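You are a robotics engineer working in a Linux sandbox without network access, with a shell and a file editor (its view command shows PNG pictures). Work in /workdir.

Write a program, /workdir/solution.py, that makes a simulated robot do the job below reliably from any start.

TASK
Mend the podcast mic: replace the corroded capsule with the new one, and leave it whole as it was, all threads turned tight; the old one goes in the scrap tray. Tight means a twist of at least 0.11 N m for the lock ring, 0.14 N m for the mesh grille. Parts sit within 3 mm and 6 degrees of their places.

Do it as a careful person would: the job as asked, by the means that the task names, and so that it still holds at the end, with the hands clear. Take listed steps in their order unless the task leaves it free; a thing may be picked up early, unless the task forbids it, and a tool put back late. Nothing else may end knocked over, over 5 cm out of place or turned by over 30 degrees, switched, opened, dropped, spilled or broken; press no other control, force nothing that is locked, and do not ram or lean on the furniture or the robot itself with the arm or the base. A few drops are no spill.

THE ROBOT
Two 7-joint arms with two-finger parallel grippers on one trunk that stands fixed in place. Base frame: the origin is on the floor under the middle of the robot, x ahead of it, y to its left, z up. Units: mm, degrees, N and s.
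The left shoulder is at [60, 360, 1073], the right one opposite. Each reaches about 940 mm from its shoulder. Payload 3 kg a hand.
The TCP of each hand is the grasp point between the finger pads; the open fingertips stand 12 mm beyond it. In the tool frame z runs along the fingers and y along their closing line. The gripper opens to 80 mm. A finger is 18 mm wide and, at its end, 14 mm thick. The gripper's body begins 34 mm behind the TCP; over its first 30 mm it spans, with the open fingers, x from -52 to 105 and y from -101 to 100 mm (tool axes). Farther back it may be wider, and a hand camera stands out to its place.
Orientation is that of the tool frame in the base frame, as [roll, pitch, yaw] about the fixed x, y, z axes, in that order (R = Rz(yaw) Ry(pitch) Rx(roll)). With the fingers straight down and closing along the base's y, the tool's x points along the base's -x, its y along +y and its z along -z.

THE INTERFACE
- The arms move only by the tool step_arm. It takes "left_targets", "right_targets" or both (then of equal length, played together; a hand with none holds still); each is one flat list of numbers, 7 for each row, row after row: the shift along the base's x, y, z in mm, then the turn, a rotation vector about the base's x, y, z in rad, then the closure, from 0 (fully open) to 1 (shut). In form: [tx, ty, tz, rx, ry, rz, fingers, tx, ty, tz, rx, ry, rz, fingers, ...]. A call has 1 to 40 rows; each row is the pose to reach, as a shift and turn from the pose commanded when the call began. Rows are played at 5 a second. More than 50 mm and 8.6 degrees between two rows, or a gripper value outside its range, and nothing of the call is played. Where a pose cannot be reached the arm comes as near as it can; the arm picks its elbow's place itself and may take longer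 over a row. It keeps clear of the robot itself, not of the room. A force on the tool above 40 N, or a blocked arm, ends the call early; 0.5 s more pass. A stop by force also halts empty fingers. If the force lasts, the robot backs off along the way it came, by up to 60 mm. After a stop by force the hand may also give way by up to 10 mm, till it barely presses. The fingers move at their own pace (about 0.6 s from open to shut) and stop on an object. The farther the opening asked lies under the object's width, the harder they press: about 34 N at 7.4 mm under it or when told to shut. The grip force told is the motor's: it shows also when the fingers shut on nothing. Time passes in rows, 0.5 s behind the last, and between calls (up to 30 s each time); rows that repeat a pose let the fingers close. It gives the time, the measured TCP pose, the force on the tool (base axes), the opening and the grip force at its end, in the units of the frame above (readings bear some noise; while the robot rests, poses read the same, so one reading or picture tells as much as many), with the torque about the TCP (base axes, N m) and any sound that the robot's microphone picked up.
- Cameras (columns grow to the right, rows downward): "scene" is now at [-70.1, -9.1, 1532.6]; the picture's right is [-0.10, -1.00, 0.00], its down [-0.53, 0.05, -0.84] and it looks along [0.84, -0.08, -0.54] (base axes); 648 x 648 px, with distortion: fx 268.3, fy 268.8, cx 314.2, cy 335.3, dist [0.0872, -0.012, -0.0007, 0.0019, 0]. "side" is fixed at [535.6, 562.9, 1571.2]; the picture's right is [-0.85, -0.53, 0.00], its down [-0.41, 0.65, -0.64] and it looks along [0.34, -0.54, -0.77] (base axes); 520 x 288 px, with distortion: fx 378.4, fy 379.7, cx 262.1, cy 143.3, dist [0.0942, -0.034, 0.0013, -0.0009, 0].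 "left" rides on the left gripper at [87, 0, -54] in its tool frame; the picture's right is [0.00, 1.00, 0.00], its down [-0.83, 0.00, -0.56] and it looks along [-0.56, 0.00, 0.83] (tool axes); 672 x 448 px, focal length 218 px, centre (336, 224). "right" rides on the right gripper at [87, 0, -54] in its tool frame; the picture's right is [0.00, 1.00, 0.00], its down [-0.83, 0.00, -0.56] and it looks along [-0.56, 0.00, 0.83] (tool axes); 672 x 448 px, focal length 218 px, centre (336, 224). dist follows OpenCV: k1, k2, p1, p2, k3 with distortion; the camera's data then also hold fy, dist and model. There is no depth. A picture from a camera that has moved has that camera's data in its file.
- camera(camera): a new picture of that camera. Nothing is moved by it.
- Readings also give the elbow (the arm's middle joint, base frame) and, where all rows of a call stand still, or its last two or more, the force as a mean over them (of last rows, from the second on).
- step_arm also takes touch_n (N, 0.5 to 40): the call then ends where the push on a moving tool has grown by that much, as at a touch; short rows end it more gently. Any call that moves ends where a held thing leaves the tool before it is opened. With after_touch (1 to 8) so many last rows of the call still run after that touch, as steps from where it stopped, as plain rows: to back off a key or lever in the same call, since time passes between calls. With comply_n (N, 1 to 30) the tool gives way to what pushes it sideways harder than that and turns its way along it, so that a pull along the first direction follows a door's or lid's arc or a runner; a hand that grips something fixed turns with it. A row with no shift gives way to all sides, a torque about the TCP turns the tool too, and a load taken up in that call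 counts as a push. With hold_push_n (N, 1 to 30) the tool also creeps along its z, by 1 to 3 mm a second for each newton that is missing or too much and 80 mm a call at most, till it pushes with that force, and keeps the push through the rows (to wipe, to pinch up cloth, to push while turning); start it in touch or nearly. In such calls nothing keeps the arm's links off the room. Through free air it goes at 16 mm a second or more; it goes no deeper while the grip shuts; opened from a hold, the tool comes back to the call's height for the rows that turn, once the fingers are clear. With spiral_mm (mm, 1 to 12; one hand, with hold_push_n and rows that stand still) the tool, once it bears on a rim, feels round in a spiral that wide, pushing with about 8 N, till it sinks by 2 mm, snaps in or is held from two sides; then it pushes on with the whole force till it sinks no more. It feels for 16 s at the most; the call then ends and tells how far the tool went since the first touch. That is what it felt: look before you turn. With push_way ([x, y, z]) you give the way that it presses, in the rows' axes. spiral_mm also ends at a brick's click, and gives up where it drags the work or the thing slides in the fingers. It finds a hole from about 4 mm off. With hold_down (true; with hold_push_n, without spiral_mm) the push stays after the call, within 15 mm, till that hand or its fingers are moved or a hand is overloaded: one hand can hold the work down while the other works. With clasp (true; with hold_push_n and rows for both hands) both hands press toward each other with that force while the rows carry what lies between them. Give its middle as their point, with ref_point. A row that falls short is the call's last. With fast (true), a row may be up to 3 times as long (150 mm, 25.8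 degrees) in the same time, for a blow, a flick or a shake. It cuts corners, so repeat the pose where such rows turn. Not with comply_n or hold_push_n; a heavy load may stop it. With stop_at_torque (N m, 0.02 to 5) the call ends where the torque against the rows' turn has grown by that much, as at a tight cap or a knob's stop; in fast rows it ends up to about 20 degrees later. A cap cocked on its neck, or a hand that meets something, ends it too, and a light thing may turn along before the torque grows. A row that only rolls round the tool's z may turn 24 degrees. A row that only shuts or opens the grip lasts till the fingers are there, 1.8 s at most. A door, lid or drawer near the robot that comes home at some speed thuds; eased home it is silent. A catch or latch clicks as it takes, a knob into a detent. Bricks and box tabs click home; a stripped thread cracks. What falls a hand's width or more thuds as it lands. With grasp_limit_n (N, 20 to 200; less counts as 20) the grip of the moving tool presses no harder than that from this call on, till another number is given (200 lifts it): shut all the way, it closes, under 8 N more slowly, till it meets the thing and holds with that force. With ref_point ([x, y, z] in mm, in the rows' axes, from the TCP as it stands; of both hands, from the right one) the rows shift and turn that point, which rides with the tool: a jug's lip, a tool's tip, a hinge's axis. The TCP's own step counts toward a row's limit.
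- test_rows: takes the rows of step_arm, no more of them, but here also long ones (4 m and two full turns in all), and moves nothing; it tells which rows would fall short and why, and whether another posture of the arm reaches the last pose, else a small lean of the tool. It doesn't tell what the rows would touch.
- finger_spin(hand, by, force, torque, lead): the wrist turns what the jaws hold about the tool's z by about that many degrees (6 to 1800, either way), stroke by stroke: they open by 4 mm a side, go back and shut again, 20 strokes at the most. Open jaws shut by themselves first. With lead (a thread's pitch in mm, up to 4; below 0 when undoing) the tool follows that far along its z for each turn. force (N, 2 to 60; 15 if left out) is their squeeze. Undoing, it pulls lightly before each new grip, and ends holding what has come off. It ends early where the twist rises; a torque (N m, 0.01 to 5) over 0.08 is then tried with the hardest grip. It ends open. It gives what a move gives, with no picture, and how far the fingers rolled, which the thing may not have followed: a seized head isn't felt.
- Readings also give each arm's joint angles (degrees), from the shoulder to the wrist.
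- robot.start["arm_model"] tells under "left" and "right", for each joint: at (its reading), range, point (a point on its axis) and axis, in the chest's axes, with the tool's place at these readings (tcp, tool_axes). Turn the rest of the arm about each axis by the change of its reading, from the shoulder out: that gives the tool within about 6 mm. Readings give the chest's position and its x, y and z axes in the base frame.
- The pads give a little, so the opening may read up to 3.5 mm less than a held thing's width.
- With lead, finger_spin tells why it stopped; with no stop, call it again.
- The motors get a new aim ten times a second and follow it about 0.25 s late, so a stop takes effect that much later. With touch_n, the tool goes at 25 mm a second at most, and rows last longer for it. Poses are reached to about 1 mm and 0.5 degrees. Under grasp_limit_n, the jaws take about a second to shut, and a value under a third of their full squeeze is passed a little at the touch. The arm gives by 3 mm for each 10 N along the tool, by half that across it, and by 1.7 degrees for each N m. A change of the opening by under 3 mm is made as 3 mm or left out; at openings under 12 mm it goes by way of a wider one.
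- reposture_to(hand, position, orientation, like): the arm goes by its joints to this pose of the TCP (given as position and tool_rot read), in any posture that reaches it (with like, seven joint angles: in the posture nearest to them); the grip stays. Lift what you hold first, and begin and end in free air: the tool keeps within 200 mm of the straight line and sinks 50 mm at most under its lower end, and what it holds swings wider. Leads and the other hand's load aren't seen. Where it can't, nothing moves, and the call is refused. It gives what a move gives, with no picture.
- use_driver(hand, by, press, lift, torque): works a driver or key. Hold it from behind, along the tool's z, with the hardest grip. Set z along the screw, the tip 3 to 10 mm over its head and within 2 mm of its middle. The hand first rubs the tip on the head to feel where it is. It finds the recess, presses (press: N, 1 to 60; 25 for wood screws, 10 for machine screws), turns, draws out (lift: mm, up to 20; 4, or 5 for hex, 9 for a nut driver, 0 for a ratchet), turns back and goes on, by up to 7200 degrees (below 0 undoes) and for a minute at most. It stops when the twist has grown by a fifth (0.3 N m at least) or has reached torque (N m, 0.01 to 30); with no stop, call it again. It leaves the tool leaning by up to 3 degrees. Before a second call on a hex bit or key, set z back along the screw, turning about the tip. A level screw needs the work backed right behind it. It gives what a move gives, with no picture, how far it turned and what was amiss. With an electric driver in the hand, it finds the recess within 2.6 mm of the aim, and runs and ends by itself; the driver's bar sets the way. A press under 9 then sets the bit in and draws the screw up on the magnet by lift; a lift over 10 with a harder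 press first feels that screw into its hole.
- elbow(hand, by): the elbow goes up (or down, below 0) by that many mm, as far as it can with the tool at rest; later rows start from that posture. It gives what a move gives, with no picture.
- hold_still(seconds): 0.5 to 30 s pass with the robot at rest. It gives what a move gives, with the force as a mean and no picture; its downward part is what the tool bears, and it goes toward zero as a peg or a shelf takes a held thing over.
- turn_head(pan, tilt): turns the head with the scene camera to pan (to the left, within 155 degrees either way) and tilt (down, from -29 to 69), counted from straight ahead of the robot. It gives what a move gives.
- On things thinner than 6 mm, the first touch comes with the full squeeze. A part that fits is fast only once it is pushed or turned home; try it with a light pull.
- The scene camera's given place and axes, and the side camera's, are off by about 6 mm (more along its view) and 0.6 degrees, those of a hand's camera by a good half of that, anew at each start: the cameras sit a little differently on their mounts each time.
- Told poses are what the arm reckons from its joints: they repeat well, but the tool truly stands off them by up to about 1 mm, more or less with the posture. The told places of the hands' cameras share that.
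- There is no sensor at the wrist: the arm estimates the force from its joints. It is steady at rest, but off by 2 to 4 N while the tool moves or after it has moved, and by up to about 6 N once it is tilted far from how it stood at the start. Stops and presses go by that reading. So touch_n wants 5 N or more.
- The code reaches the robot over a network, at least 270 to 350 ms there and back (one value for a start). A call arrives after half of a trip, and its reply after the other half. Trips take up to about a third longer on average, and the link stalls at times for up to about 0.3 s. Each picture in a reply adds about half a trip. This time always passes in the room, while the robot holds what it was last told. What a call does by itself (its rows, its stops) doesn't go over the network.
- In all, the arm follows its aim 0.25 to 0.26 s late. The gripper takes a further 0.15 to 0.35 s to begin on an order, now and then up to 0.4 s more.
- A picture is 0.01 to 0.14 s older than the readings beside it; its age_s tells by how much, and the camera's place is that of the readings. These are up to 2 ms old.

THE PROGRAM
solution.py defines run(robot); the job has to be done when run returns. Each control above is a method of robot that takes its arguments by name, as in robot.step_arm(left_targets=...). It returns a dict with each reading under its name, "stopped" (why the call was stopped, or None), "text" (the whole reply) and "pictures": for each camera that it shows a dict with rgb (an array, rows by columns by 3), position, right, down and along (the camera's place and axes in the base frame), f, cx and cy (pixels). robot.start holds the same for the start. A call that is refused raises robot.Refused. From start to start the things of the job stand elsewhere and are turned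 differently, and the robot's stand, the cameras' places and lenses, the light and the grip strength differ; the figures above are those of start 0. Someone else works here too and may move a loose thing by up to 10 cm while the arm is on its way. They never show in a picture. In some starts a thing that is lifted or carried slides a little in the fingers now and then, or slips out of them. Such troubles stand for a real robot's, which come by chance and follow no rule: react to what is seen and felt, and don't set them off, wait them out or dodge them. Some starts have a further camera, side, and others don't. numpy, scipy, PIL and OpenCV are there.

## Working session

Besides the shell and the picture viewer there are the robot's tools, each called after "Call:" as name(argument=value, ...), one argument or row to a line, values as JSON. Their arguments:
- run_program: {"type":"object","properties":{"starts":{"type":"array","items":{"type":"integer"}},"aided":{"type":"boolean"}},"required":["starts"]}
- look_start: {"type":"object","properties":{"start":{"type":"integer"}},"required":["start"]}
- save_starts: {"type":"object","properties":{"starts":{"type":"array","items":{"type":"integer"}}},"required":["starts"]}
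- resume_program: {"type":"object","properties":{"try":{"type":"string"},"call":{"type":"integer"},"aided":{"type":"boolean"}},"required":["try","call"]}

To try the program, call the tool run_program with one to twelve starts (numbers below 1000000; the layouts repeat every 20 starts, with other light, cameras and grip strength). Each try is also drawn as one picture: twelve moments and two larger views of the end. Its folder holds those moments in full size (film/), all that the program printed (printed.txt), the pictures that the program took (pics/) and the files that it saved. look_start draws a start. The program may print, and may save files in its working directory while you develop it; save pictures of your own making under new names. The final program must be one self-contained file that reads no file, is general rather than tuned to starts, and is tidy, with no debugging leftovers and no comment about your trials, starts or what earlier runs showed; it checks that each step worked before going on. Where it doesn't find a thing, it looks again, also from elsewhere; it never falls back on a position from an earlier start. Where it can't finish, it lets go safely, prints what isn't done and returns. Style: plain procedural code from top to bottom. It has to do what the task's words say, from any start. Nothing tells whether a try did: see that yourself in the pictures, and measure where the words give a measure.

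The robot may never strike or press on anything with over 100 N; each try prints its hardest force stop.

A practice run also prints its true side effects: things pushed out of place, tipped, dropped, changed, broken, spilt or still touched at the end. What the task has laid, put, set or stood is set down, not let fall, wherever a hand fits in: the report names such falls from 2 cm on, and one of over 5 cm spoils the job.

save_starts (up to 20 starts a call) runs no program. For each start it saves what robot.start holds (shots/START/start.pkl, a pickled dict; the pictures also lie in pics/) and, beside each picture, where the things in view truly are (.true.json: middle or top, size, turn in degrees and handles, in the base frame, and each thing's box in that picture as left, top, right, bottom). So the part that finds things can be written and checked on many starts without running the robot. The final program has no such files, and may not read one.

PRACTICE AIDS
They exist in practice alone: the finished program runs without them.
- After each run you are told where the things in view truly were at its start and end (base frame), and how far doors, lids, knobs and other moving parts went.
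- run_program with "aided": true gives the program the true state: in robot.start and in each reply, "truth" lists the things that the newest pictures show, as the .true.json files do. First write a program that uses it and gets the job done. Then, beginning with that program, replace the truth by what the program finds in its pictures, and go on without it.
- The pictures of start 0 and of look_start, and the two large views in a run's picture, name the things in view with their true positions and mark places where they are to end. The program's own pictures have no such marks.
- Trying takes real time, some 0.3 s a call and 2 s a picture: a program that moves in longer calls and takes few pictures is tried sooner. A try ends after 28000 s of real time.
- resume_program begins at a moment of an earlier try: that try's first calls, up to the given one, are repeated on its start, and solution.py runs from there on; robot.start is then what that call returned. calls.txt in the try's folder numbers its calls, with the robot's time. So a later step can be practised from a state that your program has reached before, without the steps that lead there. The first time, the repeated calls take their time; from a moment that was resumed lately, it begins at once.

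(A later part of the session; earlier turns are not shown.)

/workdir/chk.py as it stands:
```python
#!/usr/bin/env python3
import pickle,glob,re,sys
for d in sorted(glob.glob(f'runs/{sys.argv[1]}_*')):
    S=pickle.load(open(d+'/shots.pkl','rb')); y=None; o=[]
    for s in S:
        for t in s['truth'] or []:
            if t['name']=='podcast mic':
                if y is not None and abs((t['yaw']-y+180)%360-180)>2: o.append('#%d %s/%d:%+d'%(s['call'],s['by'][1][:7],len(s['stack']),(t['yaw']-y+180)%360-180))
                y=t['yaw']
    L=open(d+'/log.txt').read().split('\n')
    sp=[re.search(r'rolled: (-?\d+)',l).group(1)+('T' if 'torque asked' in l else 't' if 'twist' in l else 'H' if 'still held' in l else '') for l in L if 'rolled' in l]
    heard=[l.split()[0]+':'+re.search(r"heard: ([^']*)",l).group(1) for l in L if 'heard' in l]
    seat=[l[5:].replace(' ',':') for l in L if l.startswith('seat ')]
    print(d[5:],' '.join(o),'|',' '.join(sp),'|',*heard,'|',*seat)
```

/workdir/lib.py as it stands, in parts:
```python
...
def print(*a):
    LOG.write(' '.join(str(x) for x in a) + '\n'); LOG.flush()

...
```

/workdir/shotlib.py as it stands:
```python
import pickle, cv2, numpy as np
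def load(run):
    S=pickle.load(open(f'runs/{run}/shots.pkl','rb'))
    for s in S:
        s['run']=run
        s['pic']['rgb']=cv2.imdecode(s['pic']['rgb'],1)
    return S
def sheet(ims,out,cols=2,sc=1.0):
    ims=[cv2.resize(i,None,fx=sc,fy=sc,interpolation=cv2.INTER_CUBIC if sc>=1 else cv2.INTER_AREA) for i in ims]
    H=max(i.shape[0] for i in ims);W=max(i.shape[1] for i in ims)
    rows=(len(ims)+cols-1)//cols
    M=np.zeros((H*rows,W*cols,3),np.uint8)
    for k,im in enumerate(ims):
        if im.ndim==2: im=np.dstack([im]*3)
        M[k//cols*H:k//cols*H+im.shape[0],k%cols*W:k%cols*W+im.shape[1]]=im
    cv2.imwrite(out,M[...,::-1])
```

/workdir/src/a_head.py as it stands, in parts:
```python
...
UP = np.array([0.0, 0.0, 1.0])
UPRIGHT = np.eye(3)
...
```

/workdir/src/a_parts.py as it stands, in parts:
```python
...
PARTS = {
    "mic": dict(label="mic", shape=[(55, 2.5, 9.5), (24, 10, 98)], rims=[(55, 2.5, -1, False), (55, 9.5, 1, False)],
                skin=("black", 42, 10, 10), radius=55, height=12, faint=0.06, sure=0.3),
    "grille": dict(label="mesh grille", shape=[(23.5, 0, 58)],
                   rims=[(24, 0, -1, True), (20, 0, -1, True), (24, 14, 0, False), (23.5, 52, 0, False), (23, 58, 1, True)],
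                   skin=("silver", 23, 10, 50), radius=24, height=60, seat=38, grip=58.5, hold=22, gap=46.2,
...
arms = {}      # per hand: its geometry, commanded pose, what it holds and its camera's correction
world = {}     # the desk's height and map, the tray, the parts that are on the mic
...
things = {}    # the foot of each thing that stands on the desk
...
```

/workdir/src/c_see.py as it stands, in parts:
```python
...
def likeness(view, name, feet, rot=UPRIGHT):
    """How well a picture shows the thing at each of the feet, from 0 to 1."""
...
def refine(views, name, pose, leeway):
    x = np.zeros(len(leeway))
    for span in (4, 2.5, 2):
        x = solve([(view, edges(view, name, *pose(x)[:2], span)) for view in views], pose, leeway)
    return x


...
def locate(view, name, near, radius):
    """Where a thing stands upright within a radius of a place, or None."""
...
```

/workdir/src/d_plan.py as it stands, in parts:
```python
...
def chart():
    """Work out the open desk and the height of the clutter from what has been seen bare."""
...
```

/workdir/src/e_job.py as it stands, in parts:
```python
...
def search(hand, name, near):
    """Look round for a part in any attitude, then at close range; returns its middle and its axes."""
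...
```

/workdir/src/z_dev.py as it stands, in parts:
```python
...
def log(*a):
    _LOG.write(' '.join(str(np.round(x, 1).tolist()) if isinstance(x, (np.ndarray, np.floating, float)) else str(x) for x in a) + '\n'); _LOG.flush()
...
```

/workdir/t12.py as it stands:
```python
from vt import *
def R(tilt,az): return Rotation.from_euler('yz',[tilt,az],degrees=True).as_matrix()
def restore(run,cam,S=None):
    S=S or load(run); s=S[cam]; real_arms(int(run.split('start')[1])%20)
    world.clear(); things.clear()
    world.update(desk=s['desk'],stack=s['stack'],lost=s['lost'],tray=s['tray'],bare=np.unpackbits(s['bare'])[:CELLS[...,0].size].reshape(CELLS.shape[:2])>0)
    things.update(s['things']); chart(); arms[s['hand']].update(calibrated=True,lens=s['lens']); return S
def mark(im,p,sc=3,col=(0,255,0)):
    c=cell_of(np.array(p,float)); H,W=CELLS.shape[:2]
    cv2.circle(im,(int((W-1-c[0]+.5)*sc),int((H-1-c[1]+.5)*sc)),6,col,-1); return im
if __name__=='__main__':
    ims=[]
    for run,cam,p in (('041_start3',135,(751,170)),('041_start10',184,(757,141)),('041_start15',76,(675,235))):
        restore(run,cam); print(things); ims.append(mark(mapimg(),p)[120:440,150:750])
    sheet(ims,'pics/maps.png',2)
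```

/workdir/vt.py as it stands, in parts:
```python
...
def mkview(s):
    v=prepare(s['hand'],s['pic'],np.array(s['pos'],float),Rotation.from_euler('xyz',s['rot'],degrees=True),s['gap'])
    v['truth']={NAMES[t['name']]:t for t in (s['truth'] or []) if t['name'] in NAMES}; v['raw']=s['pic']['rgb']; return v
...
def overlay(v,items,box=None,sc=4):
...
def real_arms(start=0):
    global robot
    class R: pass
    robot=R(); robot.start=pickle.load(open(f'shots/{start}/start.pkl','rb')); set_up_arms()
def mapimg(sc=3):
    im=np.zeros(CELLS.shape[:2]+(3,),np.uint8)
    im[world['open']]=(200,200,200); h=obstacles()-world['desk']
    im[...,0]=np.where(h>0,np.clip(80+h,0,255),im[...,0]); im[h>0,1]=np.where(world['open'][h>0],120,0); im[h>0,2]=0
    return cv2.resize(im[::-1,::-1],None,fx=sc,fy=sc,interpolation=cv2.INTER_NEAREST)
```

```bash
cd /workdir && ./chk.py 049 | cut -c1-260; n=$(grep -n "mesh grille does not go" runs/049_start38/log.txt | head -1 | cut -d: -f1); c=$(sed -n "$((n-1))p" runs/049_start38/log.txt | cut -d' ' -f1 | tr -d '#'); ./LL 049_start38 '.' $((c-22)) $((c+32)) | cut -c1-200
```

```text
049_start35 #203 make_fa/2:-64 #262 make_fa/4:-7 | -720 -350H -720 -350H 1040 32T 80 2T 1040 32T 2T | | new:0.0 ring:0.1 liner:-0.1 grille:-0.3
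049_start37 #67 lift_of/4:+3 #218 make_fa/2:-7 #277 make_fa/4:-5 | -720 -350H -720 -350H 1040 22T 2T 1040 22T 2T | | new:9.8 new:-0.2 ring:0.0 liner:0.6 grille:-0.5
049_start38 #265 make_fa/2:-9 #317 in_plac/3:+10 | -720 -350 -720 -350H 1040 22T 2T 1040 2T | | new:9.8 new:-0.3 ring:2.6 ring:2.5 ring:0.1 liner:-0.2 grille:3.9 grille:4.1
049_start39 #67 lift_of/4:+4 #201 make_fa/2:-7 | -720 -350 -720 -350H 1040 22T 2T 1040 22T 2T | | new:10.0 new:0.1 ring:0.1 liner:0.1 grille:3.6 grille:0.3
049_start40  | -720 -350H -720 -350H 1040 22T 2T 1040 22T 1T | | new:9.2 new:-0.5 ring:0.2 liner:0.1 grille:0.2
049_start41 #199 make_fa/2:-6 | -720 -350 -720 -350H 1040 22T 2T 1040 22T 2T | | new:-0.3 ring:0.6 liner:0.2 grille:0.5
049_start42 #288 in_plac/4:-4 #301 make_fa/4:-3 | -720 -350H -720 -350H 1040 31T 2T 1040 31T 2T | | new:0.1 ring:4.4 ring:-0.2 liner:0.0 grille:0.3
049_start43 #266 make_fa/2:-8 | -720 -350H -720 -350H 1040 22T 2T | | new:9.6 new:-0.3 ring:3.9 ring:3.9 ring:0.4 liner:0.5
049_start44 #200 make_fa/2:-7 | -720 -350 -720 -350H 1040 22T 0T 1040 21T 1T | | new:10.0 new:0.0 ring:-0.2 liner:0.4 grille:0.4
049_start45 #221 make_fa/2:-10 #281 make_fa/4:-5 | -720 -350H -720 -350H 1040 32T 2T 1040 31T 1T | | new:10.2 new:-0.1 ring:0.3 liner:0.4 grille:-0.3
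049_start46  | -720 -350H -720 -350H 1040 22T 2T 1040 22T 2T | | new:9.8 new:-0.2 ring:0.6 liner:0.8 grille:0.0
049_start47 #255 make_fa/2:-7 #314 make_fa/4:-8 | -720 -350H -720 -350H 1010 30 32T 1T 1010 30 32T 2T | | new:6.8 new:-0.1 ring:0.4 liner:0.4 grille:0.2
#287 895.0 let_go<make_fast<fit l [696.3,155.1,869.1] [179.9,0.2,162.4] F [-0.5,0.5,-0.3] Mz -0.0 gap 50.8 e1285 j 7 99 4
#288 cam65 l make_fast<fit
   loc mic 12 [695.6,154.7,738.4] score 0.75 err [-0.4,1.7]
   loc liner 3 [695,155.5,800.4] score 0.57 err [-2,1.5]
#289 898.6 travel<grasp<fit l [694,295.1,860] [179.8,0,144.5] F [0.5,0.3,1] Mz -0.2 gap 50.8 e1300 j 9 107 -24
#290 900.0 grasp<fit l [693.8,296.1,860.3] [179.7,-0.1,144.5] F [0.5,0.3,1.2] Mz -0.1 gap 71.9 e1300 j 9 107 -24
#291 cam66 l in_place<grasp
   loc grille 12 [694.2,295.8,738.4] score 0.46 err [-0.8,1.8]
#292 901.7 grasp<fit l [693.7,296.2,858.3] [179.7,-0.1,144.5] F [0.2,0.7,1.3] Mz 0.0 gap 71.9 e1299 j 9 107 -24
#293 cam67 l in_place<grasp
   loc grille 12 [694.2,295.9,738.4] score 0.47 err [-0.8,1.9]
#294 903.6 grasp<fit l [694.6,295.8,820.1] [179.7,-0.1,144.5] F [-1.9,0,1.4] Mz 0.1 gap 71.9 e1280 j 8 106 -24
#295 lower<grasp l[694.5,295.7,796.6] y144 F[0.7,0.1,0.8] M0.0 g71.9 
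#296 cam68 l grasp<fit
   loc grille 6 [694.3,295.2,738.4] score 0.48 err [-0.7,1.2]
#297 907.2 settle<grasp<fit l [694.5,295.8,796.7] [179.7,-0.1,144.5] F [0.7,0,0.7] Mz 0.1 gap 71.9 e1268 j 7 106 -23
#298 grip<grasp l[694.6,295.7,796.7] y144 F[0.6,-0.4,0.3] M-0.1 g46.2 
#299 911.6 travel<seat<fit l [694.7,296,816.9] [179.9,0.1,144.6] F [-0.4,0.7,-0.2] Mz -0.0 gap 46.2 e1279 j 8 106 -24
#300 914.6 travel<seat<fit l [695.8,154.1,911.9] [-180,-0.1,162.3] F [-0.8,0.4,0.7] Mz -0.1 gap 45.9 e1301 j 8 98 3
#301 cam69 l in_place<seat
   loc mic 12 [695.7,154.8,738.4] score 0.75 err [-0.3,1.8]
#302 916.4 settle<seat<fit l [695.7,154.4,911.9] [180,-0.1,162.2] F [-0.8,0.5,0.8] Mz -0.1 gap 45.9 e1301 j 8 99 3
#303 lower<seat l[696.1,154.4,879.9] y162 F[-0.1,-0.4,0.8] M0.0 g45.9 
#304 lower<seat l[696.3,154.5,849.4] y162 F[-0.5,0.4,1.4] M0.1 g45.9 
#305 lower<seat l[695.4,154.3,841.8] y162 F[-3.5,0,2] M-0.0 g45.9 ["STOP 6t
seat grille 3.9
#306 seat<fit l[691.5,148,841.9] y164 F[-0.2,-1.2,8.8] M-0.1 g45.9 ['the left tool went since the first touch: [-4,-6.2,0.1]']
#307 946.6 seat<fit l [691.5,148,841.9] [180,0,164.2] F [0.3,-1.5,7.1] Mz -0.1 gap 45.9 e1274 j 7 100 6
#308 lower<seat l[691.5,148,842] y164 F[3.4,-1,0] M0.0 g45.9 ["STOP 3t
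seat grille 4.1
#309 952.5 seat<fit l [690.2,148.5,845.2] [180,-0.1,164.2] F [0,-0.3,-10.3] Mz -0.1 gap 45.9 e1276 j 7 100 6
TROUBLE the mesh grille does not go onto the mic
#310 955.6 travel<carry<put_aside l [690.1,148.8,911.1] [-180,-0.1,164.3] F [0.2,-0.5,-10.3] Mz 0.1 gap 45.9 e1304 j 7 100 6
#311 travel<carry l[693,43.6,842.2] y154 F[-1.6,-3.4,-11.1] M-0.0 g45.9 ['STOP 10 (left hand): the force on the tool passed its limit at 77 N (the readings are fr
TROUBLE the left arm was stopped on its way
#312 959.6 travel<carry<put_aside l [697.4,23.8,835.1] [179.6,0.4,152.1] F [-6.7,11.4,20.2] Mz -0.0 gap 46.5 e1227 j 9 83 5
#313 lower<set_dow l[698,24.2,835.2] y152 F[0.3,0.9,-5.9] M0.0 g46.2 ["STOP 3t
#314 lower<set_dow l[697.9,24.1,835.2] y152 F[0.9,-0.2,-9.4] M0.0 g46.2 ["STOP 3t
#315 964.0 let_go<set_down<put_aside l [697.9,23.2,835.6] [179.7,0.5,152.1] F [0.5,-0.2,1.1] Mz -0.0 gap 60.1 e1228 j 9 83 5
#316 965.7 let_go<set_down<put_aside l [698.6,23.5,885.7] [179.7,0.5,152.1] F [0.2,-1,0.6] Mz 0.0 gap 60.1 e1249 j 10 83 4
#317 cam70 l in_place<put_aside
   loc grille 12 [706.3,13,738.4] score 0.26 err [12.3,-13]
#318 967.8 recover l [698.4,23.4,885.4] [179.7,0.4,152.1] F [0.3,-0.9,1] Mz 0.0 gap 79.9 e1249 j 10 83 4
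#319 969.1 travel<views_round<search l [698.3,23.5,928.7] [179.7,0.4,152.1] F [0.8,0.3,1.8] Mz 0.0 gap 79.9 e1267 j 10 83 4
#320 972.3 travel<views_round<search l [708.1,23.5,928.4] [179.9,0.4,-122.4] F [-0.2,0.5,0.3] Mz 0.0 gap 79.9 e1257 j -4 79 83
#321 cam71 l views_round<search
#322 976.2 travel<views_round<search l [708.1,23.5,928.7] [179.8,0.5,152.4] F [-0.7,0.2,2.3] Mz -0.1 gap 79.9 e1258 j 10 80 4
#323 cam72 l views_round<search
#324 980.2 travel<views_round<search l [708.1,23.2,928.3] [179.7,0.3,67.1] F [-0.5,0.7,0.1] Mz -0.2 gap 79.9 e1251 j 24 79 -75
#325 cam73 l views_round<search
#326 984.2 travel<views_round<search l [707.9,23.8,928.8] [179.7,0.2,-17.7] F [-0.6,0.6,2] Mz 0.1 gap 79.9 e1238 j 38 78 -155
#327 cam74 l views_round<search
   loc mic 4 None
   loc mic 4 None
   loc mic 4 None
   loc mic 4 None
#328 987.7 travel<views_round<find_mic l [697.5,162.9,928.7] [179.5,0.1,-7.6] F [1.6,0.1,0.1] Mz -0.1 gap 79.9 e1292 j 38 98 -155
#329 cam75 l views_round<find_mic
   loc mic 150 [693.5,26.1,738.4] score 0.71 err [-0.5,0.1]
#330 991.8 travel<views_round<find_mic l [698,163.4,928.8] [179.5,0.5,78] F [-0.6,-1.3,1] Mz -0.0 gap 79.9 e1304 j 23 99 -76
#331 cam76 l views_round<find_mic
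   loc mic 150 [693.6,26.1,738.4] score 0.71 err [-0.4,0.1]
   wide [693.1,27.2,810.6] 0.9 [64.2,64.6,47.1,56.3]
   wide [693.1,27.2,810.3] 0.6 [63.2,62.3,50.3,55.4]
   wide [693.1,27.1,821.4] 178.8 [34.6,36.8,27.8,30.7]
   wide [689.6,28.7,851.3] 17.0 [19.9,37.5,18.5,19.6]
   wide [650.9,18.3,787.1] 31.1 [15.1,10.6,27.6,29.6]
   wide [993.6,-68.6,758.1] 94.3 [39.2,27.4,10.8,0]
   wide [770.4,36.8,763.3] 75.8 [20.8,14.4,21.6,13.7]
#332 1025.8 travel<views_round<search l [743.1,20.2,920] [179.8,0.6,-17.4] F [-1.9,-0.3,2.5] Mz 0.1 gap 79.9 e1197 j 36 64 -158
#333 cam77 l views_round<search
#334 1029.7 travel<views_round<search l [714.9,81.2,905.4] [179.6,0.4,67.9] F [0.5,-0.1,0] Mz -0.1 gap 79.9 e1258 j 25 86 -78
#335 cam78 l views_round<search
#336 1033.6 travel<views_round<search l [651.2,59.1,905.5] [179.6,0.4,153] F [-1.3,-0.2,1.4] Mz 0.1 gap 79.9 e1302 j 11 100 5
#337 cam79 l views_round<search
#338 1037.6 travel<views_round<search l [668.9,-6.3,905.9] [179.5,0.3,-122.2] F [-1.5,0.9,-0.6] Mz -0.1 gap 79.9 e1267 j -3 86 87
#339 cam80 l views_round<search
FOUND grille [693,27,810.7] 1.1 173.9 55.7 true [694,26,811] 0
#340 1050.5 travel<grasp<make_fast l [696.5,34.9,874.1] [179.8,0.3,152.6] F [-1.6,0.2,0.9] Mz -0.0 gap 79.9 e1251 j 11 86 5
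#341 1051.7 grasp<make_fast l [696.4,34.8,874] [179.8,0.2,152.8] F [-1.7,0.3,0.8] Mz -0.0 gap 72.9 e1251 j 11 86 5
```

```bash
cd /workdir && cat > t26.py <<'EOF'
import glob,pickle,os,re
out=[]
for d in sorted(glob.glob('runs/04[4-9]_start*')):
    if not os.path.exists(d+'/shots.pkl'): continue
    S=pickle.load(open(d+'/shots.pkl','rb')); L=open(d+'/log.txt').read().split('\n')
    for i,l in enumerate(L):
        m=re.match(r'#\d+ cam(\d+) \w in_place<seat',l)
        if m:
            ab=[];mv=''
            for k in L[i+1:i+16]:
                if k.startswith('seat '): ab.append(float(k.split()[2]))
                g=re.search(r'first touch: (\[.*?\])',k)
                if g: mv+=g.group(1)
                if 'TROUBLE' in k: ab.append('X')
                if 'TROUBLE' in k or 'make_fast' in k: break
            s=S[int(m.group(1))]; s['run']=d[5:]; s['above']=ab; s['mv']=mv; out.append(s)
pickle.dump(out,open('held.pkl','wb')); print(len(out))
EOF
python3 t26.py; cat > t27.py <<'EOF'
from vt import *
D=pickle.load(open('held.pkl','rb'))
def held_shift(view,name,pos,rot):
    foot=pos-PARTS[name]['grip']*UP; ahead=-rot.apply([1,0,0.]); side=rot.apply([0,1.,0])
    feet=np.array([foot+a*ahead-d*UP for a in np.arange(-4,4.1,.5) for d in np.arange(-2,18,.5)])
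    best=feet[np.argmax(likeness(view,name,feet))]
    best=best+refine([view],name,lambda x:(best+x,UPRIGHT,None),[2,2,2])
    s=best-foot
    return np.array([s@ahead,s@side,s[2]]),likeness(view,name,best[None])[0],best
ims=[]
for name in ('new','ring','liner','grille'):
  R=[]
  for s in D:
    if s['held']!=name: continue
    if s['pic']['rgb'].ndim<3: s['pic']['rgb']=cv2.imdecode(s['pic']['rgb'],1)
    arms[s['hand']]['lens']=s['lens']; v=mkview(s); pos=np.array(s['pos']); rot=Rotation.from_euler('xyz',s['rot'],degrees=True)
    sh,sc,best=held_shift(v,name,pos,rot)
    if len(R)<3: ims.append(overlay(v,[(name,best,UPRIGHT)]))
    R.append((s['run'][:3]+'_'+s['run'][9:],sh,sc,s['above'],s['mv']))
  norm=np.array([[*r[1],r[2]] for r in R if len(r[3])==1]); print(name,len(R),'clean: mean',norm.mean(0).round(2),'sd',norm.std(0).round(2),'min',norm.min(0).round(2),'max',norm.max(0).round(2))
  for r in R:
    if len(r[3])>1: print('   ',r[0],r[1].round(1),'%.2f'%r[2],r[3],r[4])
sheet(ims,'pics/held.png',6,0.7)
EOF
python3 t27.py
```

```text
157
new 39 clean: mean [-1.05 -0.02  0.7   0.42] sd [1.2  0.72 1.24 0.04] min [-2.42 -2.06 -1.59  0.36] max [1.55 1.08 2.6  0.49]
    044_12 [-0.6  0.7 -0.9] 0.40 [9.8, -0.1] [1.5, -0.7, -9.8]
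    044_6 [-2.1  0.8  1.5] 0.42 [5.4, 0.2] [0.8, 0.0, 0.0]
    045_5 [-1.9  0.2  1.3] 0.40 [9.5, -0.6] [1.0, -0.5, -10.0]
    045_7 [-2.5 -0.5  1.6] 0.37 [9.3, -0.5] [1.2, -0.9, -9.9]
    046_11 [ 0.2 -0.1 -1.3] 0.47 [9.0, -0.5] [0.1, -0.1, 0.0]
    046_2 [ 3.1  0.3 -4.4] 0.42 [10.2, 0.1] [2.0, 0.3, -10.0]
    047_22 [ 2.5 -0.2 -4.2] 0.38 [10.9, 1.0] [1.2, -0.9, -10.0]
    047_30 [-0.6  0.9  0.5] 0.45 [8.5, 0.0] [-0.5, -0.9, 0.0]
    047_31 [-1.1  0.2 -0.2] 0.52 [10.6, 0.5] [1.7, -0.2, -9.9]
    048_20 [-2.2  0.9  2. ] 0.49 [8.5, -0.2] [-2.5, 0.2, -0.1]
    048_27 [  3.8  -0.4 -14.9] 0.37 [13.5, 12.8, 'X'] [-0.1, -0.9, -0.4]
    048_27 [-2.8 -0.   1.7] 0.43 [8.6, 0.0] [2.0, 0.3, -0.1]
    048_33 [-2.3  0.1  1.8] 0.40 [8.2, -0.4] [0.3, -0.7, -0.1]
    049_37 [-1.   1.4  2.2] 0.44 [9.8, -0.2] [0.5, -1.0, -9.8]
    049_38 [-2.3  0.2  1.8] 0.45 [9.8, -0.3] [1.3, -0.7, -10.0]
    049_39 [-0.6  1.6 -0.2] 0.49 [10.0, 0.1] [0.5, -1.7, -9.9]
    049_40 [-2.8  0.3  2.9] 0.49 [9.2, -0.5] [2.1, -1.3, -10.0]
    049_43 [-3.4  0.2  1.4] 0.45 [9.6, -0.3] [0.5, -0.5, -9.2]
    049_44 [-4.2  0.1  2.4] 0.41 [10.0, 0.0] [2.2, -0.4, -10.0]
    049_45 [-1.8  1.1  0.9] 0.50 [10.2, -0.1] [0.5, 0.1, 0.0]
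    049_46 [-0.5  0.5 -0.3] 0.34 [9.8, -0.2] [0.3, -1.0, -10.0]
    049_47 [-2.6  0.2  1.7] 0.36 [6.8, -0.1] [0.7, -0.1, -0.1]
ring 42 clean: mean [-0.25  0.27  0.62  0.7 ] sd [0.6  0.67 0.69 0.03] min [-1.79 -2.15 -1.86  0.64] max [1.07 1.51 1.73 0.78]
    047_25 [-0.7  2.   0.9] 0.73 [2.7, 0.2] [-0.8, -0.6, -0.1]
    047_28 [-0.7  1.9  0.6] 0.77 [3.9, 3.9, 'X'] [-0.1, -0.1, 0.0]
    048_33 [-1.   0.1  1.2] 0.70 [17.4, -0.2] [0.0, 0.0, 0.0]
    048_34 [-0.7  0.4 -2.3] 0.70 [3.4, 3.4, 'X'] [-0.2, 0.3, 0.0]
    049_38 [-0.4 -0.1 -1.6] 0.73 [2.6, 2.5, 'X'] [-0.6, 0.2, 0.0]
    049_42 [ 0.4 -0.   0.3] 0.69 [4.4, -0.2] [-4.0, 2.6, -0.3]
    049_43 [-1.5  0.7  0.7] 0.77 [3.9, 3.9, 'X'] [-1.7, -0.7, 0.0]
liner 38 clean: mean [ 2.52  0.17 -1.5   0.55] sd [0.62 0.7  0.54 0.03] min [ 0.77 -2.06 -2.96  0.44] max [ 4.24  1.44 -0.56  0.61]
grille 38 clean: mean [-1.22  0.31  2.08  0.52] sd [0.69 0.52 0.76 0.04] min [-3.14 -0.69  0.58  0.43] max [0.47 1.36 3.78 0.62]
    044_16 [-0.2 -1.7  1. ] 0.49 [3.8, 0.0] [0.0, -0.1, -4.2]
    047_28 [-0.8  1.   1.3] 0.51 [4.1, 4.0, 'X'] [-1.6, 1.1, 0.0]
    047_29 [-0.5 -0.1  1.5] 0.56 [5.0, 0.2] [-1.4, 0.0, -4.0]
    048_21 [-0.1 -0.1  2.2] 0.59 [4.2, 0.3] [-1.1, 0.9, -3.9]
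    048_36 [-0.5 -0.6  1.9] 0.54 [64.3, -0.1] [0.0, 0.1, 0.0]
    049_38 [-1.4  0.4 -1.7] 0.51 [3.9, 4.1, 'X'] [-4.0, -6.2, 0.1]
    049_39 [-0.4  0.8  0.7] 0.49 [3.6, 0.3] [-0.2, 0.0, 0.0]
```

View /workdir/pics/held.png

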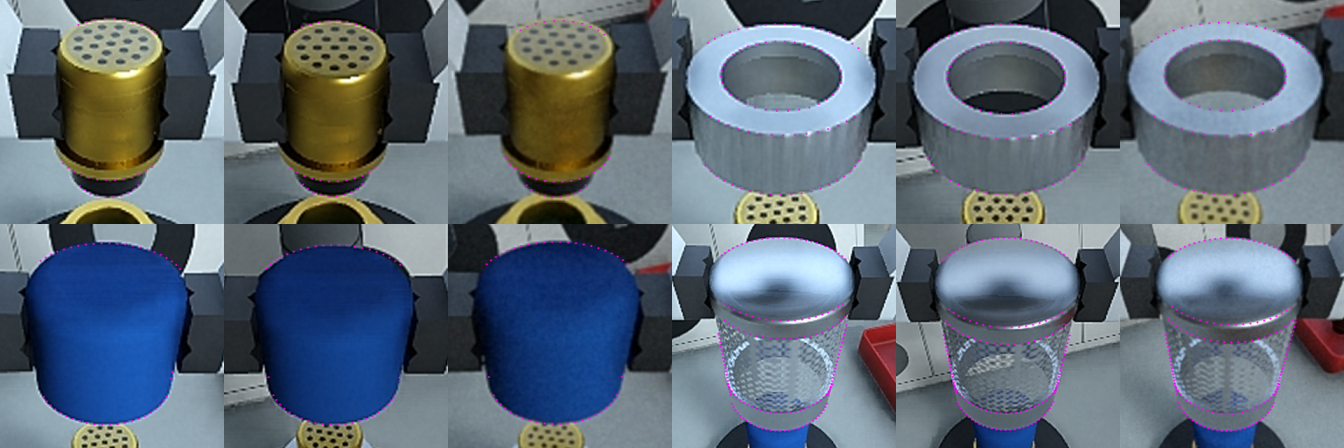

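```bash
cd /workdir && grep -A0 "screw_tight" runs/049_start35/log.txt | sed -n 8,18p | cut -c1-330; echo; n=$(grep -n "slipped" runs/049_start43/log.txt | head -1 | cut -d: -f1); sed -n "$((n-4)),$((n))p" runs/049_start43/log.txt | cut -c1-250; tail -n +$n runs/049_start43/log.txt | grep "FOUND\|TROUBLE\|'grille'" | cut -c1-150 | head -24
```

```text
#188 637.6 grasp<screw_tight<make_fast l [810.0, 205.3, 823.1] [179.8, 0.3, 168.6] F [-1.8, -0.8, 2.9] Mz -0.0 gap 61.4 e1172 j 0 65 0  
#189 639.5 lower<grasp<screw_tight l [809.7, 205.9, 800.7] [179.8, 0.2, 168.6] F [-0.8, -1.0, 3.6] Mz 0.0 gap 61.4 e1160 j 0 65 0 {'touch_n': 10} 
#190 cam42 l grasp<screw_tight 
--
#191 641.2 settle<grasp<screw_tight l [809.8, 205.9, 800.9] [179.8, 0.2, 168.6] F [-0.7, -1.0, 3.6] Mz 0.0 gap 61.4 e1160 j 0 65 0  
#192 643.1 grip<grasp<screw_tight l [809.8, 205.8, 800.9] [179.8, 0.2, 168.6] F [-0.6, -1.1, 3.5] Mz 0.0 gap 36.3 e1160 j 0 65 0 {'grasp_limit_n': 30.0} 
#193 644.8 screw_tight<make_fast<fit l [809.8, 205.8, 800.9] [179.8, 0.3, 168.6] F [-5.4, 0.0, 12.1] Mz 0.0 gap 36.3 e1160 j 0 65 0  
#194 658.5 spin<screw_tight<make_fast l [810.0, 205.7, 800.7] [179.7, 0.1, 161.0] F [0.0, -1.0, 2.4] Mz 0.1 gap 55.8 e1159 j 1 64 -6 {'hand': 'left', 'by': 80, 'force': 30.0, 'lead': np.float64(1.0), 'torque': 0.16} ['fingers rolled: 32.0', 'strokes: 2', 'stopped: the twist at the wrist rose to the torque asked for']
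#195 660.4 grip<screw_tight<make_fast l [810.0, 205.8, 800.7] [179.7, 0.1, 161.0] F [-0.1, -1.0, 2.4] Mz 0.1 gap 35.6 e1159 j 1 64 -6 {'grasp_limit_n': 30.0} 
#196 662.1 screw_tight<make_fast<fit l [810.1, 205.8, 800.6] [179.7, 0.3, 161.1] F [-5.8, 0.2, 12.5] Mz 0.2 gap 35.6 e1159 j 1 64 -6  
#197 670.4 spin<screw_tight<make_fast l [809.6, 205.8, 800.4] [179.9, 0.0, 81.3] F [-1.0, -0.4, 3.8] Mz 0.1 gap 55.2 e1155 j 14 64 -80 {'hand': 'left', 'by': 80, 'force': 30.0, 'lead': np.float64(1.0), 'torque': 0.16} ['fingers rolled: 80.0', 'strokes: 2']

#296 934.8 settle<grasp<fit l [635.9, -93.2, 797.7] [-180.0, 0.0, 126.6] F [-0.6, 0.7, 1.2] Mz 0.0 gap 72.5 e1194 j 11 78 -8  
#297 937.1 grip<grasp<fit l [635.9, -93.2, 797.7] [-180.0, 0.0, 126.6] F [-0.4, 0.8, 1.3] Mz 0.0 gap 46.1 e1194 j 11 78 -8 {'grasp_limit_n': 30.0} 
#298 938.9 travel<seat<fit l [635.8, -93.0, 817.8] [-180.0, -0.1, 126.6] F [-1.3, 0.4, -2.0] Mz 0.0 gap 45.4 e1205 j 12 78 -9  
#299 940.9 travel<seat<fit l [651.7, -40.0, 909.6] [179.9, 0.0, 137.0] F [-0.4, 0.2, 0.4] Mz 0.1 gap 0.0 e1265 j 11 85 -4  ['STOP 6 (left hand): the held thing left the tool; M']
TROUBLE the mesh grille slipped out of the fingers
TROUBLE the mesh grille slipped out of the fingers
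FOUND grille [843.3, -273.3, 781.1] 92.2 -147.7 14.0 true [890.0, 446.0, 764.0] 90
FOUND grille [798.2, -256.1, 766.0] 92.8 0.0 11.6 true [890.0, 446.0, 764.0] 90
FOUND grille [603.9, -258.3, 772.2] 43.7 145.8 15.9 true [890.0, 446.0, 764.0] 90
FOUND grille [729.8, -133.9, 769.1] 13.3 41.7 14.1 true [890.0, 446.0, 764.0] 90
FOUND grille [926.7, 188.8, 774.4] 120.9 176.4 22.7 true [890.0, 446.0, 764.0] 90
FOUND grille [916.3, 31.2, 782.0] 71.5 -1.4 21.1 true [890.0, 446.0, 764.0] 90
FOUND grille [748.6, -156.5, 789.8] 135.6 89.3 11.6 true [890.0, 446.0, 764.0] 90
FOUND grille [572.5, -263.5, 778.2] 62.4 -90.2 16.2 true [890.0, 446.0, 764.0] 90
TROUBLE the mesh grille was not found
FOUND grille [843.4, -267.3, 780.6] 90.1 -133.9 12.9 true [890.0, 446.0, 764.0] 90
FOUND grille [750.2, -109.3, 770.3] 138.0 61.4 11.2 true [890.0, 446.0, 764.0] 90
FOUND grille [580.2, -264.4, 776.5] 59.7 -88.9 17.0 true [890.0, 446.0, 764.0] 90
FOUND grille [524.7, -136.2, 776.6] 76.7 17.9 10.0 true [890.0, 446.0, 764.0] 90
FOUND grille [934.5, 182.5, 768.4] 66.9 -3.7 20.5 true [890.0, 446.0, 764.0] 90
FOUND grille [919.8, 32.1, 777.6] 67.5 -3.5 21.5 true [890.0, 446.0, 764.0] 90
FOUND grille [568.8, -261.0, 782.4] 62.2 -90.7 18.6 true [890.0, 446.0, 764.0] 90
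FOUND grille [525.4, -275.8, 760.3] 91.4 88.2 11.3 true [890.0, 446.0, 764.0] 90
TROUBLE the mesh grille was not found
FOUND grille [837.3, -279.1, 762.1] 83.2 -90.0 18.3 true [890.0, 446.0, 764.0] 90
FOUND grille [752.3, -90.8, 777.2] 30.1 148.2 10.1 true [890.0, 446.0, 764.0] 90
FOUND grille [507.2, -137.4, 779.6] 44.7 -18.4 9.8 true [890.0, 446.0, 764.0] 90
FOUND grille [606.5, -256.6, 774.6] 46.3 148.0 17.5 true [890.0, 446.0, 764.0] 90
FOUND grille [928.3, 186.7, 783.0] 69.9 -4.5 23.6 true [890.0, 446.0, 764.0] 90
```

View /workdir/runs/049_start43/film.png

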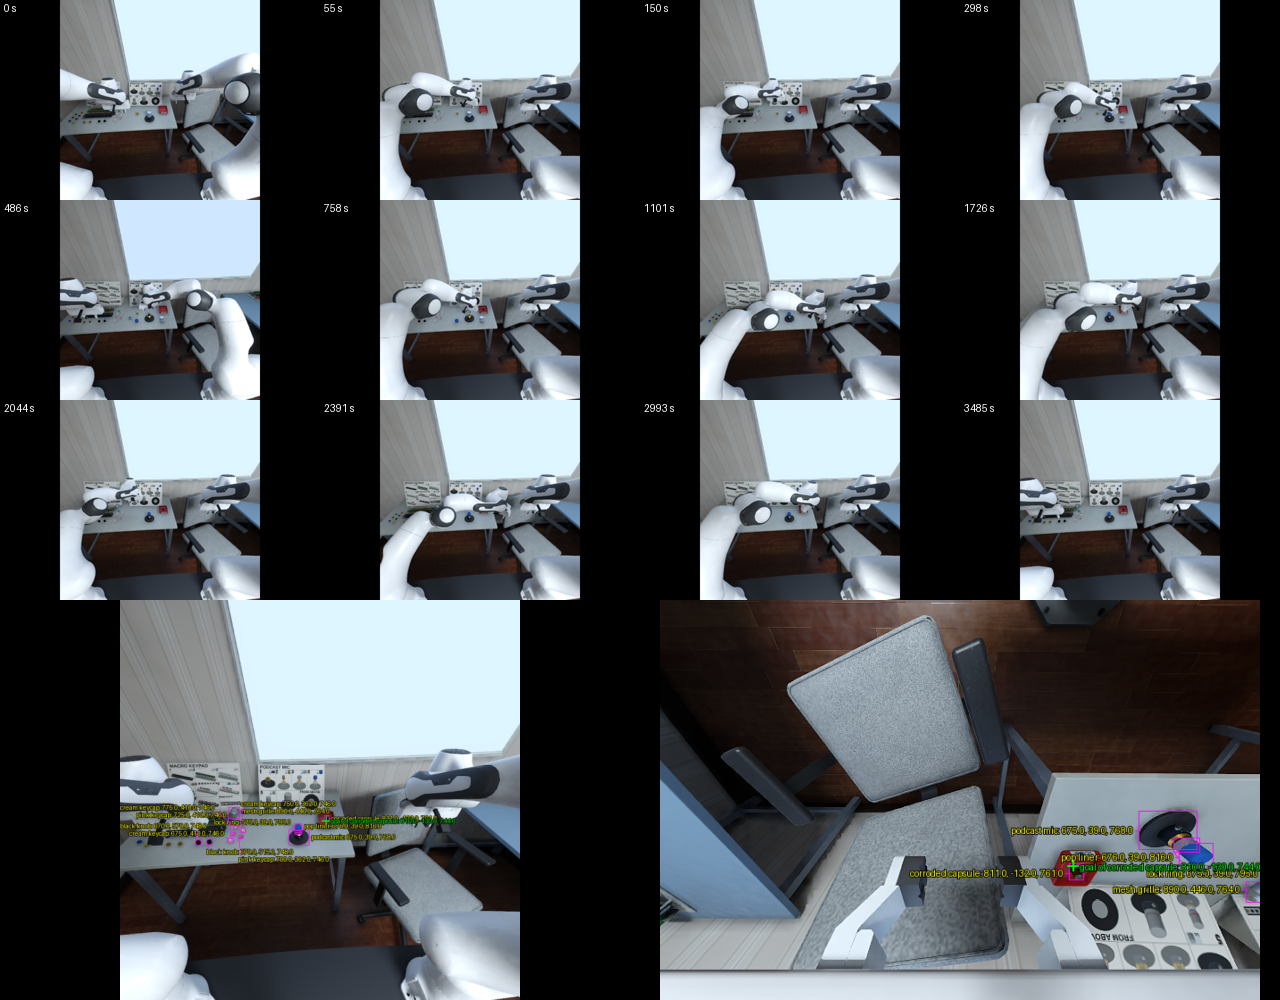

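```bash
cd /workdir && grep -n "FOUND\|TROUBLE" runs/049_start43/log.txt | tail -22 | cut -c1-120; cat > t28.py <<'EOF'
from vt import *
import re
S=load('049_start43'); c=0
for l in open('runs/049_start43/log.txt'):
    m=re.match(r'#\d+ cam(\d+)',l)
    if m: c=int(m.group(1))
    if 'cannot be taken' in l: break
s=S[c]; print(c,s['things'])
real_arms(3); world.update(desk=s['desk'],stack=s['stack'],lost=s['lost'],tray=s['tray'],**{k:(v>0 if k=='stood' else v.astype(float)) for k,v in s['maps'].items()}); things.update(s['things']); chart()
from t12 import mark
sheet([S[c-2]['pic']['rgb'][::-1,::-1],S[c-1]['pic']['rgb'][::-1,::-1],mark(mapimg(2),(890,446),2)],'pics/s43.png',2)
EOF
sed -i 's/^from t12 import mark/exec(open("t12.py").read().split("if __name__")[0].replace("from vt import *",""))/' t28.py; python3 t28.py
```

```text
894:FOUND grille [934.8, 206.6, 770.7] 67.7 -3.9 29.4 true [890.0, 446.0, 764.0] 90
919:FOUND grille [586.6, -261.3, 778.0] 117.2 93.0 19.7 true [890.0, 446.0, 764.0] 90
929:FOUND grille [735.9, -137.1, 784.5] 145.9 92.1 15.8 true [890.0, 446.0, 764.0] 90
930:TROUBLE the mesh grille lies where it cannot be taken up
954:FOUND grille [664.3, -264.0, 773.5] 59.7 -87.6 18.3 true [890.0, 446.0, 764.0] 90
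963:FOUND grille [835.2, -278.5, 763.0] 83.2 -90.1 18.1 true [890.0, 446.0, 764.0] 90
986:FOUND grille [604.5, -258.2, 773.3] 31.4 120.2 14.1 true [890.0, 446.0, 764.0] 90
995:FOUND grille [525.5, -136.6, 776.6] 76.8 17.2 9.5 true [890.0, 446.0, 764.0] 90
1018:FOUND grille [934.7, 179.9, 767.6] 66.8 -3.9 20.5 true [890.0, 446.0, 764.0] 90
1027:FOUND grille [935.5, 206.9, 768.7] 67.6 -4.2 29.8 true [890.0, 446.0, 764.0] 90
1052:FOUND grille [580.7, -263.3, 779.0] 60.9 -86.4 16.1 true [890.0, 446.0, 764.0] 90
1061:FOUND grille [748.6, -144.5, 774.6] 43.4 130.5 11.7 true [890.0, 446.0, 764.0] 90
1062:TROUBLE the mesh grille lies where it cannot be taken up
1085:FOUND grille [827.6, -279.0, 762.7] 84.9 -90.3 16.4 true [890.0, 446.0, 764.0] 90
1095:FOUND grille [789.0, -251.1, 772.0] 90.8 6.2 11.7 true [890.0, 446.0, 764.0] 90
1118:FOUND grille [819.9, -49.1, 783.8] 133.0 175.4 16.7 true [890.0, 446.0, 764.0] 90
1129:FOUND grille [597.3, -261.1, 778.5] 60.2 -87.9 17.0 true [890.0, 446.0, 764.0] 90
1152:FOUND grille [929.9, 183.9, 779.4] 68.8 -3.7 24.2 true [890.0, 446.0, 764.0] 90
1163:FOUND grille [916.7, 30.5, 780.7] 71.2 0.6 20.6 true [890.0, 446.0, 764.0] 90
1188:FOUND grille [574.6, -265.4, 780.0] 118.1 103.2 15.2 true [890.0, 446.0, 764.0] 90
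1199:FOUND grille [587.5, -262.8, 779.7] 61.6 -86.4 17.8 true [890.0, 446.0, 764.0] 90
1200:TROUBLE the mesh grille was not found
260 {'mic': array([675.4154706 ,  38.71020651, 739.2       ])}
```

View /workdir/pics/s43.png

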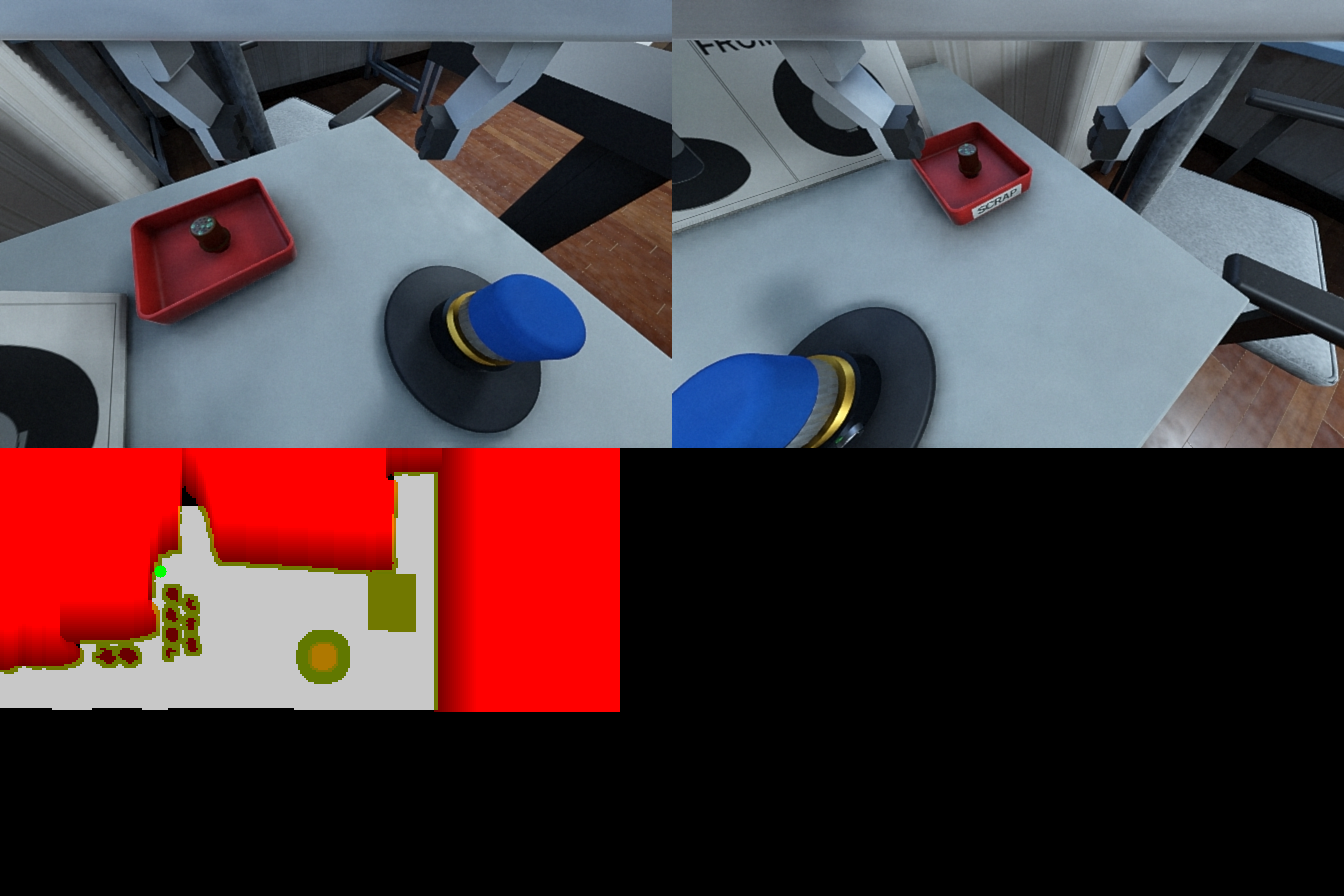

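```bash
cd /workdir && cat > t26.py <<'EOF'
import glob,pickle,os,re
out=[]
for d in sorted(glob.glob('runs/04[4-9]_start*')):
    if not os.path.exists(d+'/shots.pkl'): continue
    S=pickle.load(open(d+'/shots.pkl','rb')); L=open(d+'/log.txt').read().split('\n')
    for i,l in enumerate(L):
        m=re.match(r'#\d+ cam(\d+) \w in_place<seat',l)
        if m:
            ab=[];mv=''
            for k in L[i+1:i+16]:
                if k.startswith('seat '): ab.append(float(k.split()[2]))
                g=re.search(r'first touch: (\[.*?\])',k)
                if g: mv+=g.group(1)
                if 'TROUBLE' in k: ab.append('X')
                if 'TROUBLE' in k or 'make_fast' in k: break
            c=int(m.group(1)); s=S[c]; s['run']=d[5:]; s['above']=ab; s['mv']=mv; s['before']=S[c-3:c]; out.append(s)
pickle.dump(out,open('held.pkl','wb')); print(len(out))
EOF
python3 t26.py; cat > t27.py <<'EOF'
from vt import *
D=pickle.load(open('held.pkl','rb'))
def mk(s):
    if s['pic']['rgb'].ndim<3: s['pic']['rgb']=cv2.imdecode(s['pic']['rgb'],1)
    arms[s['hand']]['lens']=s['lens']; return mkview(s),np.array(s['pos']),Rotation.from_euler('xyz',s['rot'],degrees=True)
for name in ('new','ring','liner','grille'):
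  R=[];E=[]
  for s in D:
    if s['held']!=name: continue
    e=[]
    for b in s['before']:
        v,pos,rot=mk(b); seen=locate(v,name,b['things'][name],6); e.append((seen[:2]-v['truth'][name]['centre'][:2])@-rot.apply([1,0,0.])[:2] if name in v['truth'] else np.nan)
    ref=rot.inv().apply(seen-pos)
    v,pos,rot=mk(s); m=locate(v,'mic',s['things']['mic'],6); e.append((m[:2]-v['truth']['mic']['centre'][:2])@-rot.apply([1,0,0.])[:2] if m is not None else np.nan); E.append(e)
    foot=pos+rot.apply(ref); drops=np.arange(-2,20,.5)
    sc=likeness(v,name,foot-drops[:,None]*UP); d=drops[np.argmax(sc)]
    R.append((s['run'][:3]+'_'+s['run'][9:],d,sc.max(),s['above'],s['mv']))
  norm=np.array([[r[1],r[2]] for r in R if 'X' not in r[3]]); print(name,len(R),'mean',norm.mean(0).round(2),'sd',norm.std(0).round(2),'min',norm.min(0).round(2),'max',norm.max(0).round(2),'| err ahead',np.nanmean(E,0).round(2),np.nanstd(np.array(E)[:,1]-np.array(E)[:,3]).round(2))
  for r in R:
    if 'X' in r[3] or abs(r[1])>1: print('   ',r[0],r[1],'%.2f'%r[2],r[3],r[4])
EOF
python3 t27.py
```

```text
157
new 39 mean [-0.29  0.43] sd [0.6  0.05] min [-1.5   0.28] max [1.5  0.55] | err ahead [ 1.03  1.26  0.66 -0.2 ] 0.56
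    044_16 -1.5 0.28 [0.0] 
    045_5 -1.5 0.46 [9.5, -0.6] [1.0, -0.5, -10.0]
    047_22 1.5 0.43 [10.9, 1.0] [1.2, -0.9, -10.0]
    048_27 13.5 0.36 [13.5, 12.8, 'X'] [-0.1, -0.9, -0.4]
ring 42 mean [0.13 0.63] sd [0.5  0.09] min [-1.    0.36] max [1.5  0.77] | err ahead [ 0.09  0.3   1.21 -0.15] 0.45
    047_28 0.5 0.36 [3.9, 3.9, 'X'] [-0.1, -0.1, 0.0]
    048_34 3.5 0.59 [3.4, 3.4, 'X'] [-0.2, 0.3, 0.0]
    049_38 1.5 0.65 [2.6, 2.5, 'X'] [-0.6, 0.2, 0.0]
    049_43 1.0 0.69 [3.9, 3.9, 'X'] [-1.7, -0.7, 0.0]
    049_46 1.5 0.47 [0.6] 
liner 38 mean [0.16 0.41] sd [0.51 0.05] min [-1.    0.28] max [1.  0.5] | err ahead [-0.53 -0.48  0.06 -0.06] 0.58
grille 38 mean [-0.51  0.45] sd [1.35 0.05] min [-2.    0.38] max [3.5  0.54] | err ahead [-0.3  -0.29 -0.04 -0.04] 0.65
    044_0 2.0 0.47 [-0.1] 
    044_1 -1.5 0.52 [1.7] 
    044_12 -2.0 0.51 [0.3] 
    044_16 -1.5 0.38 [3.8, 0.0] [0.0, -0.1, -4.2]
    044_6 -2.0 0.46 [0.2] 
    045_7 -1.5 0.39 [0.3] 
    047_22 -1.5 0.38 [0.3] 
    047_24 3.5 0.40 [0.3] 
    047_25 -1.5 0.48 [-0.1] 
    047_28 1.5 0.49 [4.1, 4.0, 'X'] [-1.6, 1.1, 0.0]
    047_30 -2.0 0.46 [0.8] 
    048_21 -2.0 0.54 [4.2, 0.3] [-1.1, 0.9, -3.9]
    048_23 1.5 0.52 [0.3] 
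    048_26 -1.5 0.47 [0.0] 
    049_37 -2.0 0.39 [-0.5] 
    049_38 4.0 0.43 [3.9, 4.1, 'X'] [-4.0, -6.2, 0.1]
    049_42 1.5 0.50 [0.3] 
    049_44 2.0 0.45 [0.4] 
    049_45 -1.5 0.42 [-0.3] 
    049_46 -2.0 0.42 [0.0] 
```

```bash
cd /workdir && cat > t29.py <<'EOF'
from vt import *
D=[s for s in pickle.load(open('held.pkl','rb')) if s['held']=='new']
V=[]
for s in D:
    row=[]
    for b in s['before']:
        b['pic']['rgb']=cv2.imdecode(b['pic']['rgb'],1); row.append((mkview(b),b,-Rotation.from_euler('xyz',b['rot'],degrees=True).apply([1,0,0.])))
    V.append(row)
def test(rims,shape=None):
    PARTS['new']['rims']=rims
    if shape: PARTS['new']['shape']=shape
    E=[];Q=[]
    for row in V:
        e=[];q=[]
        for v,b,a in row:
            arms[b['hand']]['lens']=b['lens']; f=locate(v,'new',b['things']['new'],6)
            e.append(np.nan if f is None else (f[:2]-v['truth']['new']['centre'][:2])@a[:2]); q.append(0 if f is None else likeness(v,'new',f[None])[0])
        E.append(e);Q.append(q)
    print(rims,np.nanmean(E,0).round(2),np.nanstd(E,0).round(2),np.mean(Q,0).round(2),np.min(Q,0).round(2),flush=True)
base=PARTS['new']['rims']
ims=[]
for row in V[:2]:
    for v,b,a in row:
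        arms[b['hand']]['lens']=b['lens']; f=locate(v,'new',b['things']['new'],6); ims.append(overlay(v,[('new',f,UPRIGHT)]))
sheet(ims,'pics/cap.png',3)
test(base)
for r in base: test([r])
EOF
python3 t29.py
```

```text
[(9, 0, -1, False), (13.5, 10, -1, False), (10.5, 34, 1, False)] [1.03 1.26 0.66] [0.87 0.84 0.96] [0.57 0.57 0.56] [0.51 0.52 0.48]
[(9, 0, -1, False)] [2.03 2.23 0.59] [1.01 1.32 0.92] [0.54 0.54 0.61] [0.46 0.46 0.51]
[(13.5, 10, -1, False)] [1.68 1.75 0.67] [0.84 0.78 1.05] [0.55 0.55 0.59] [0.45 0.48 0.5 ]
[(10.5, 34, 1, False)] [ 0.04 -0.02  1.32] [1.02 1.04 1.33] [0.59 0.58 0.57] [0.39 0.37 0.41]
```

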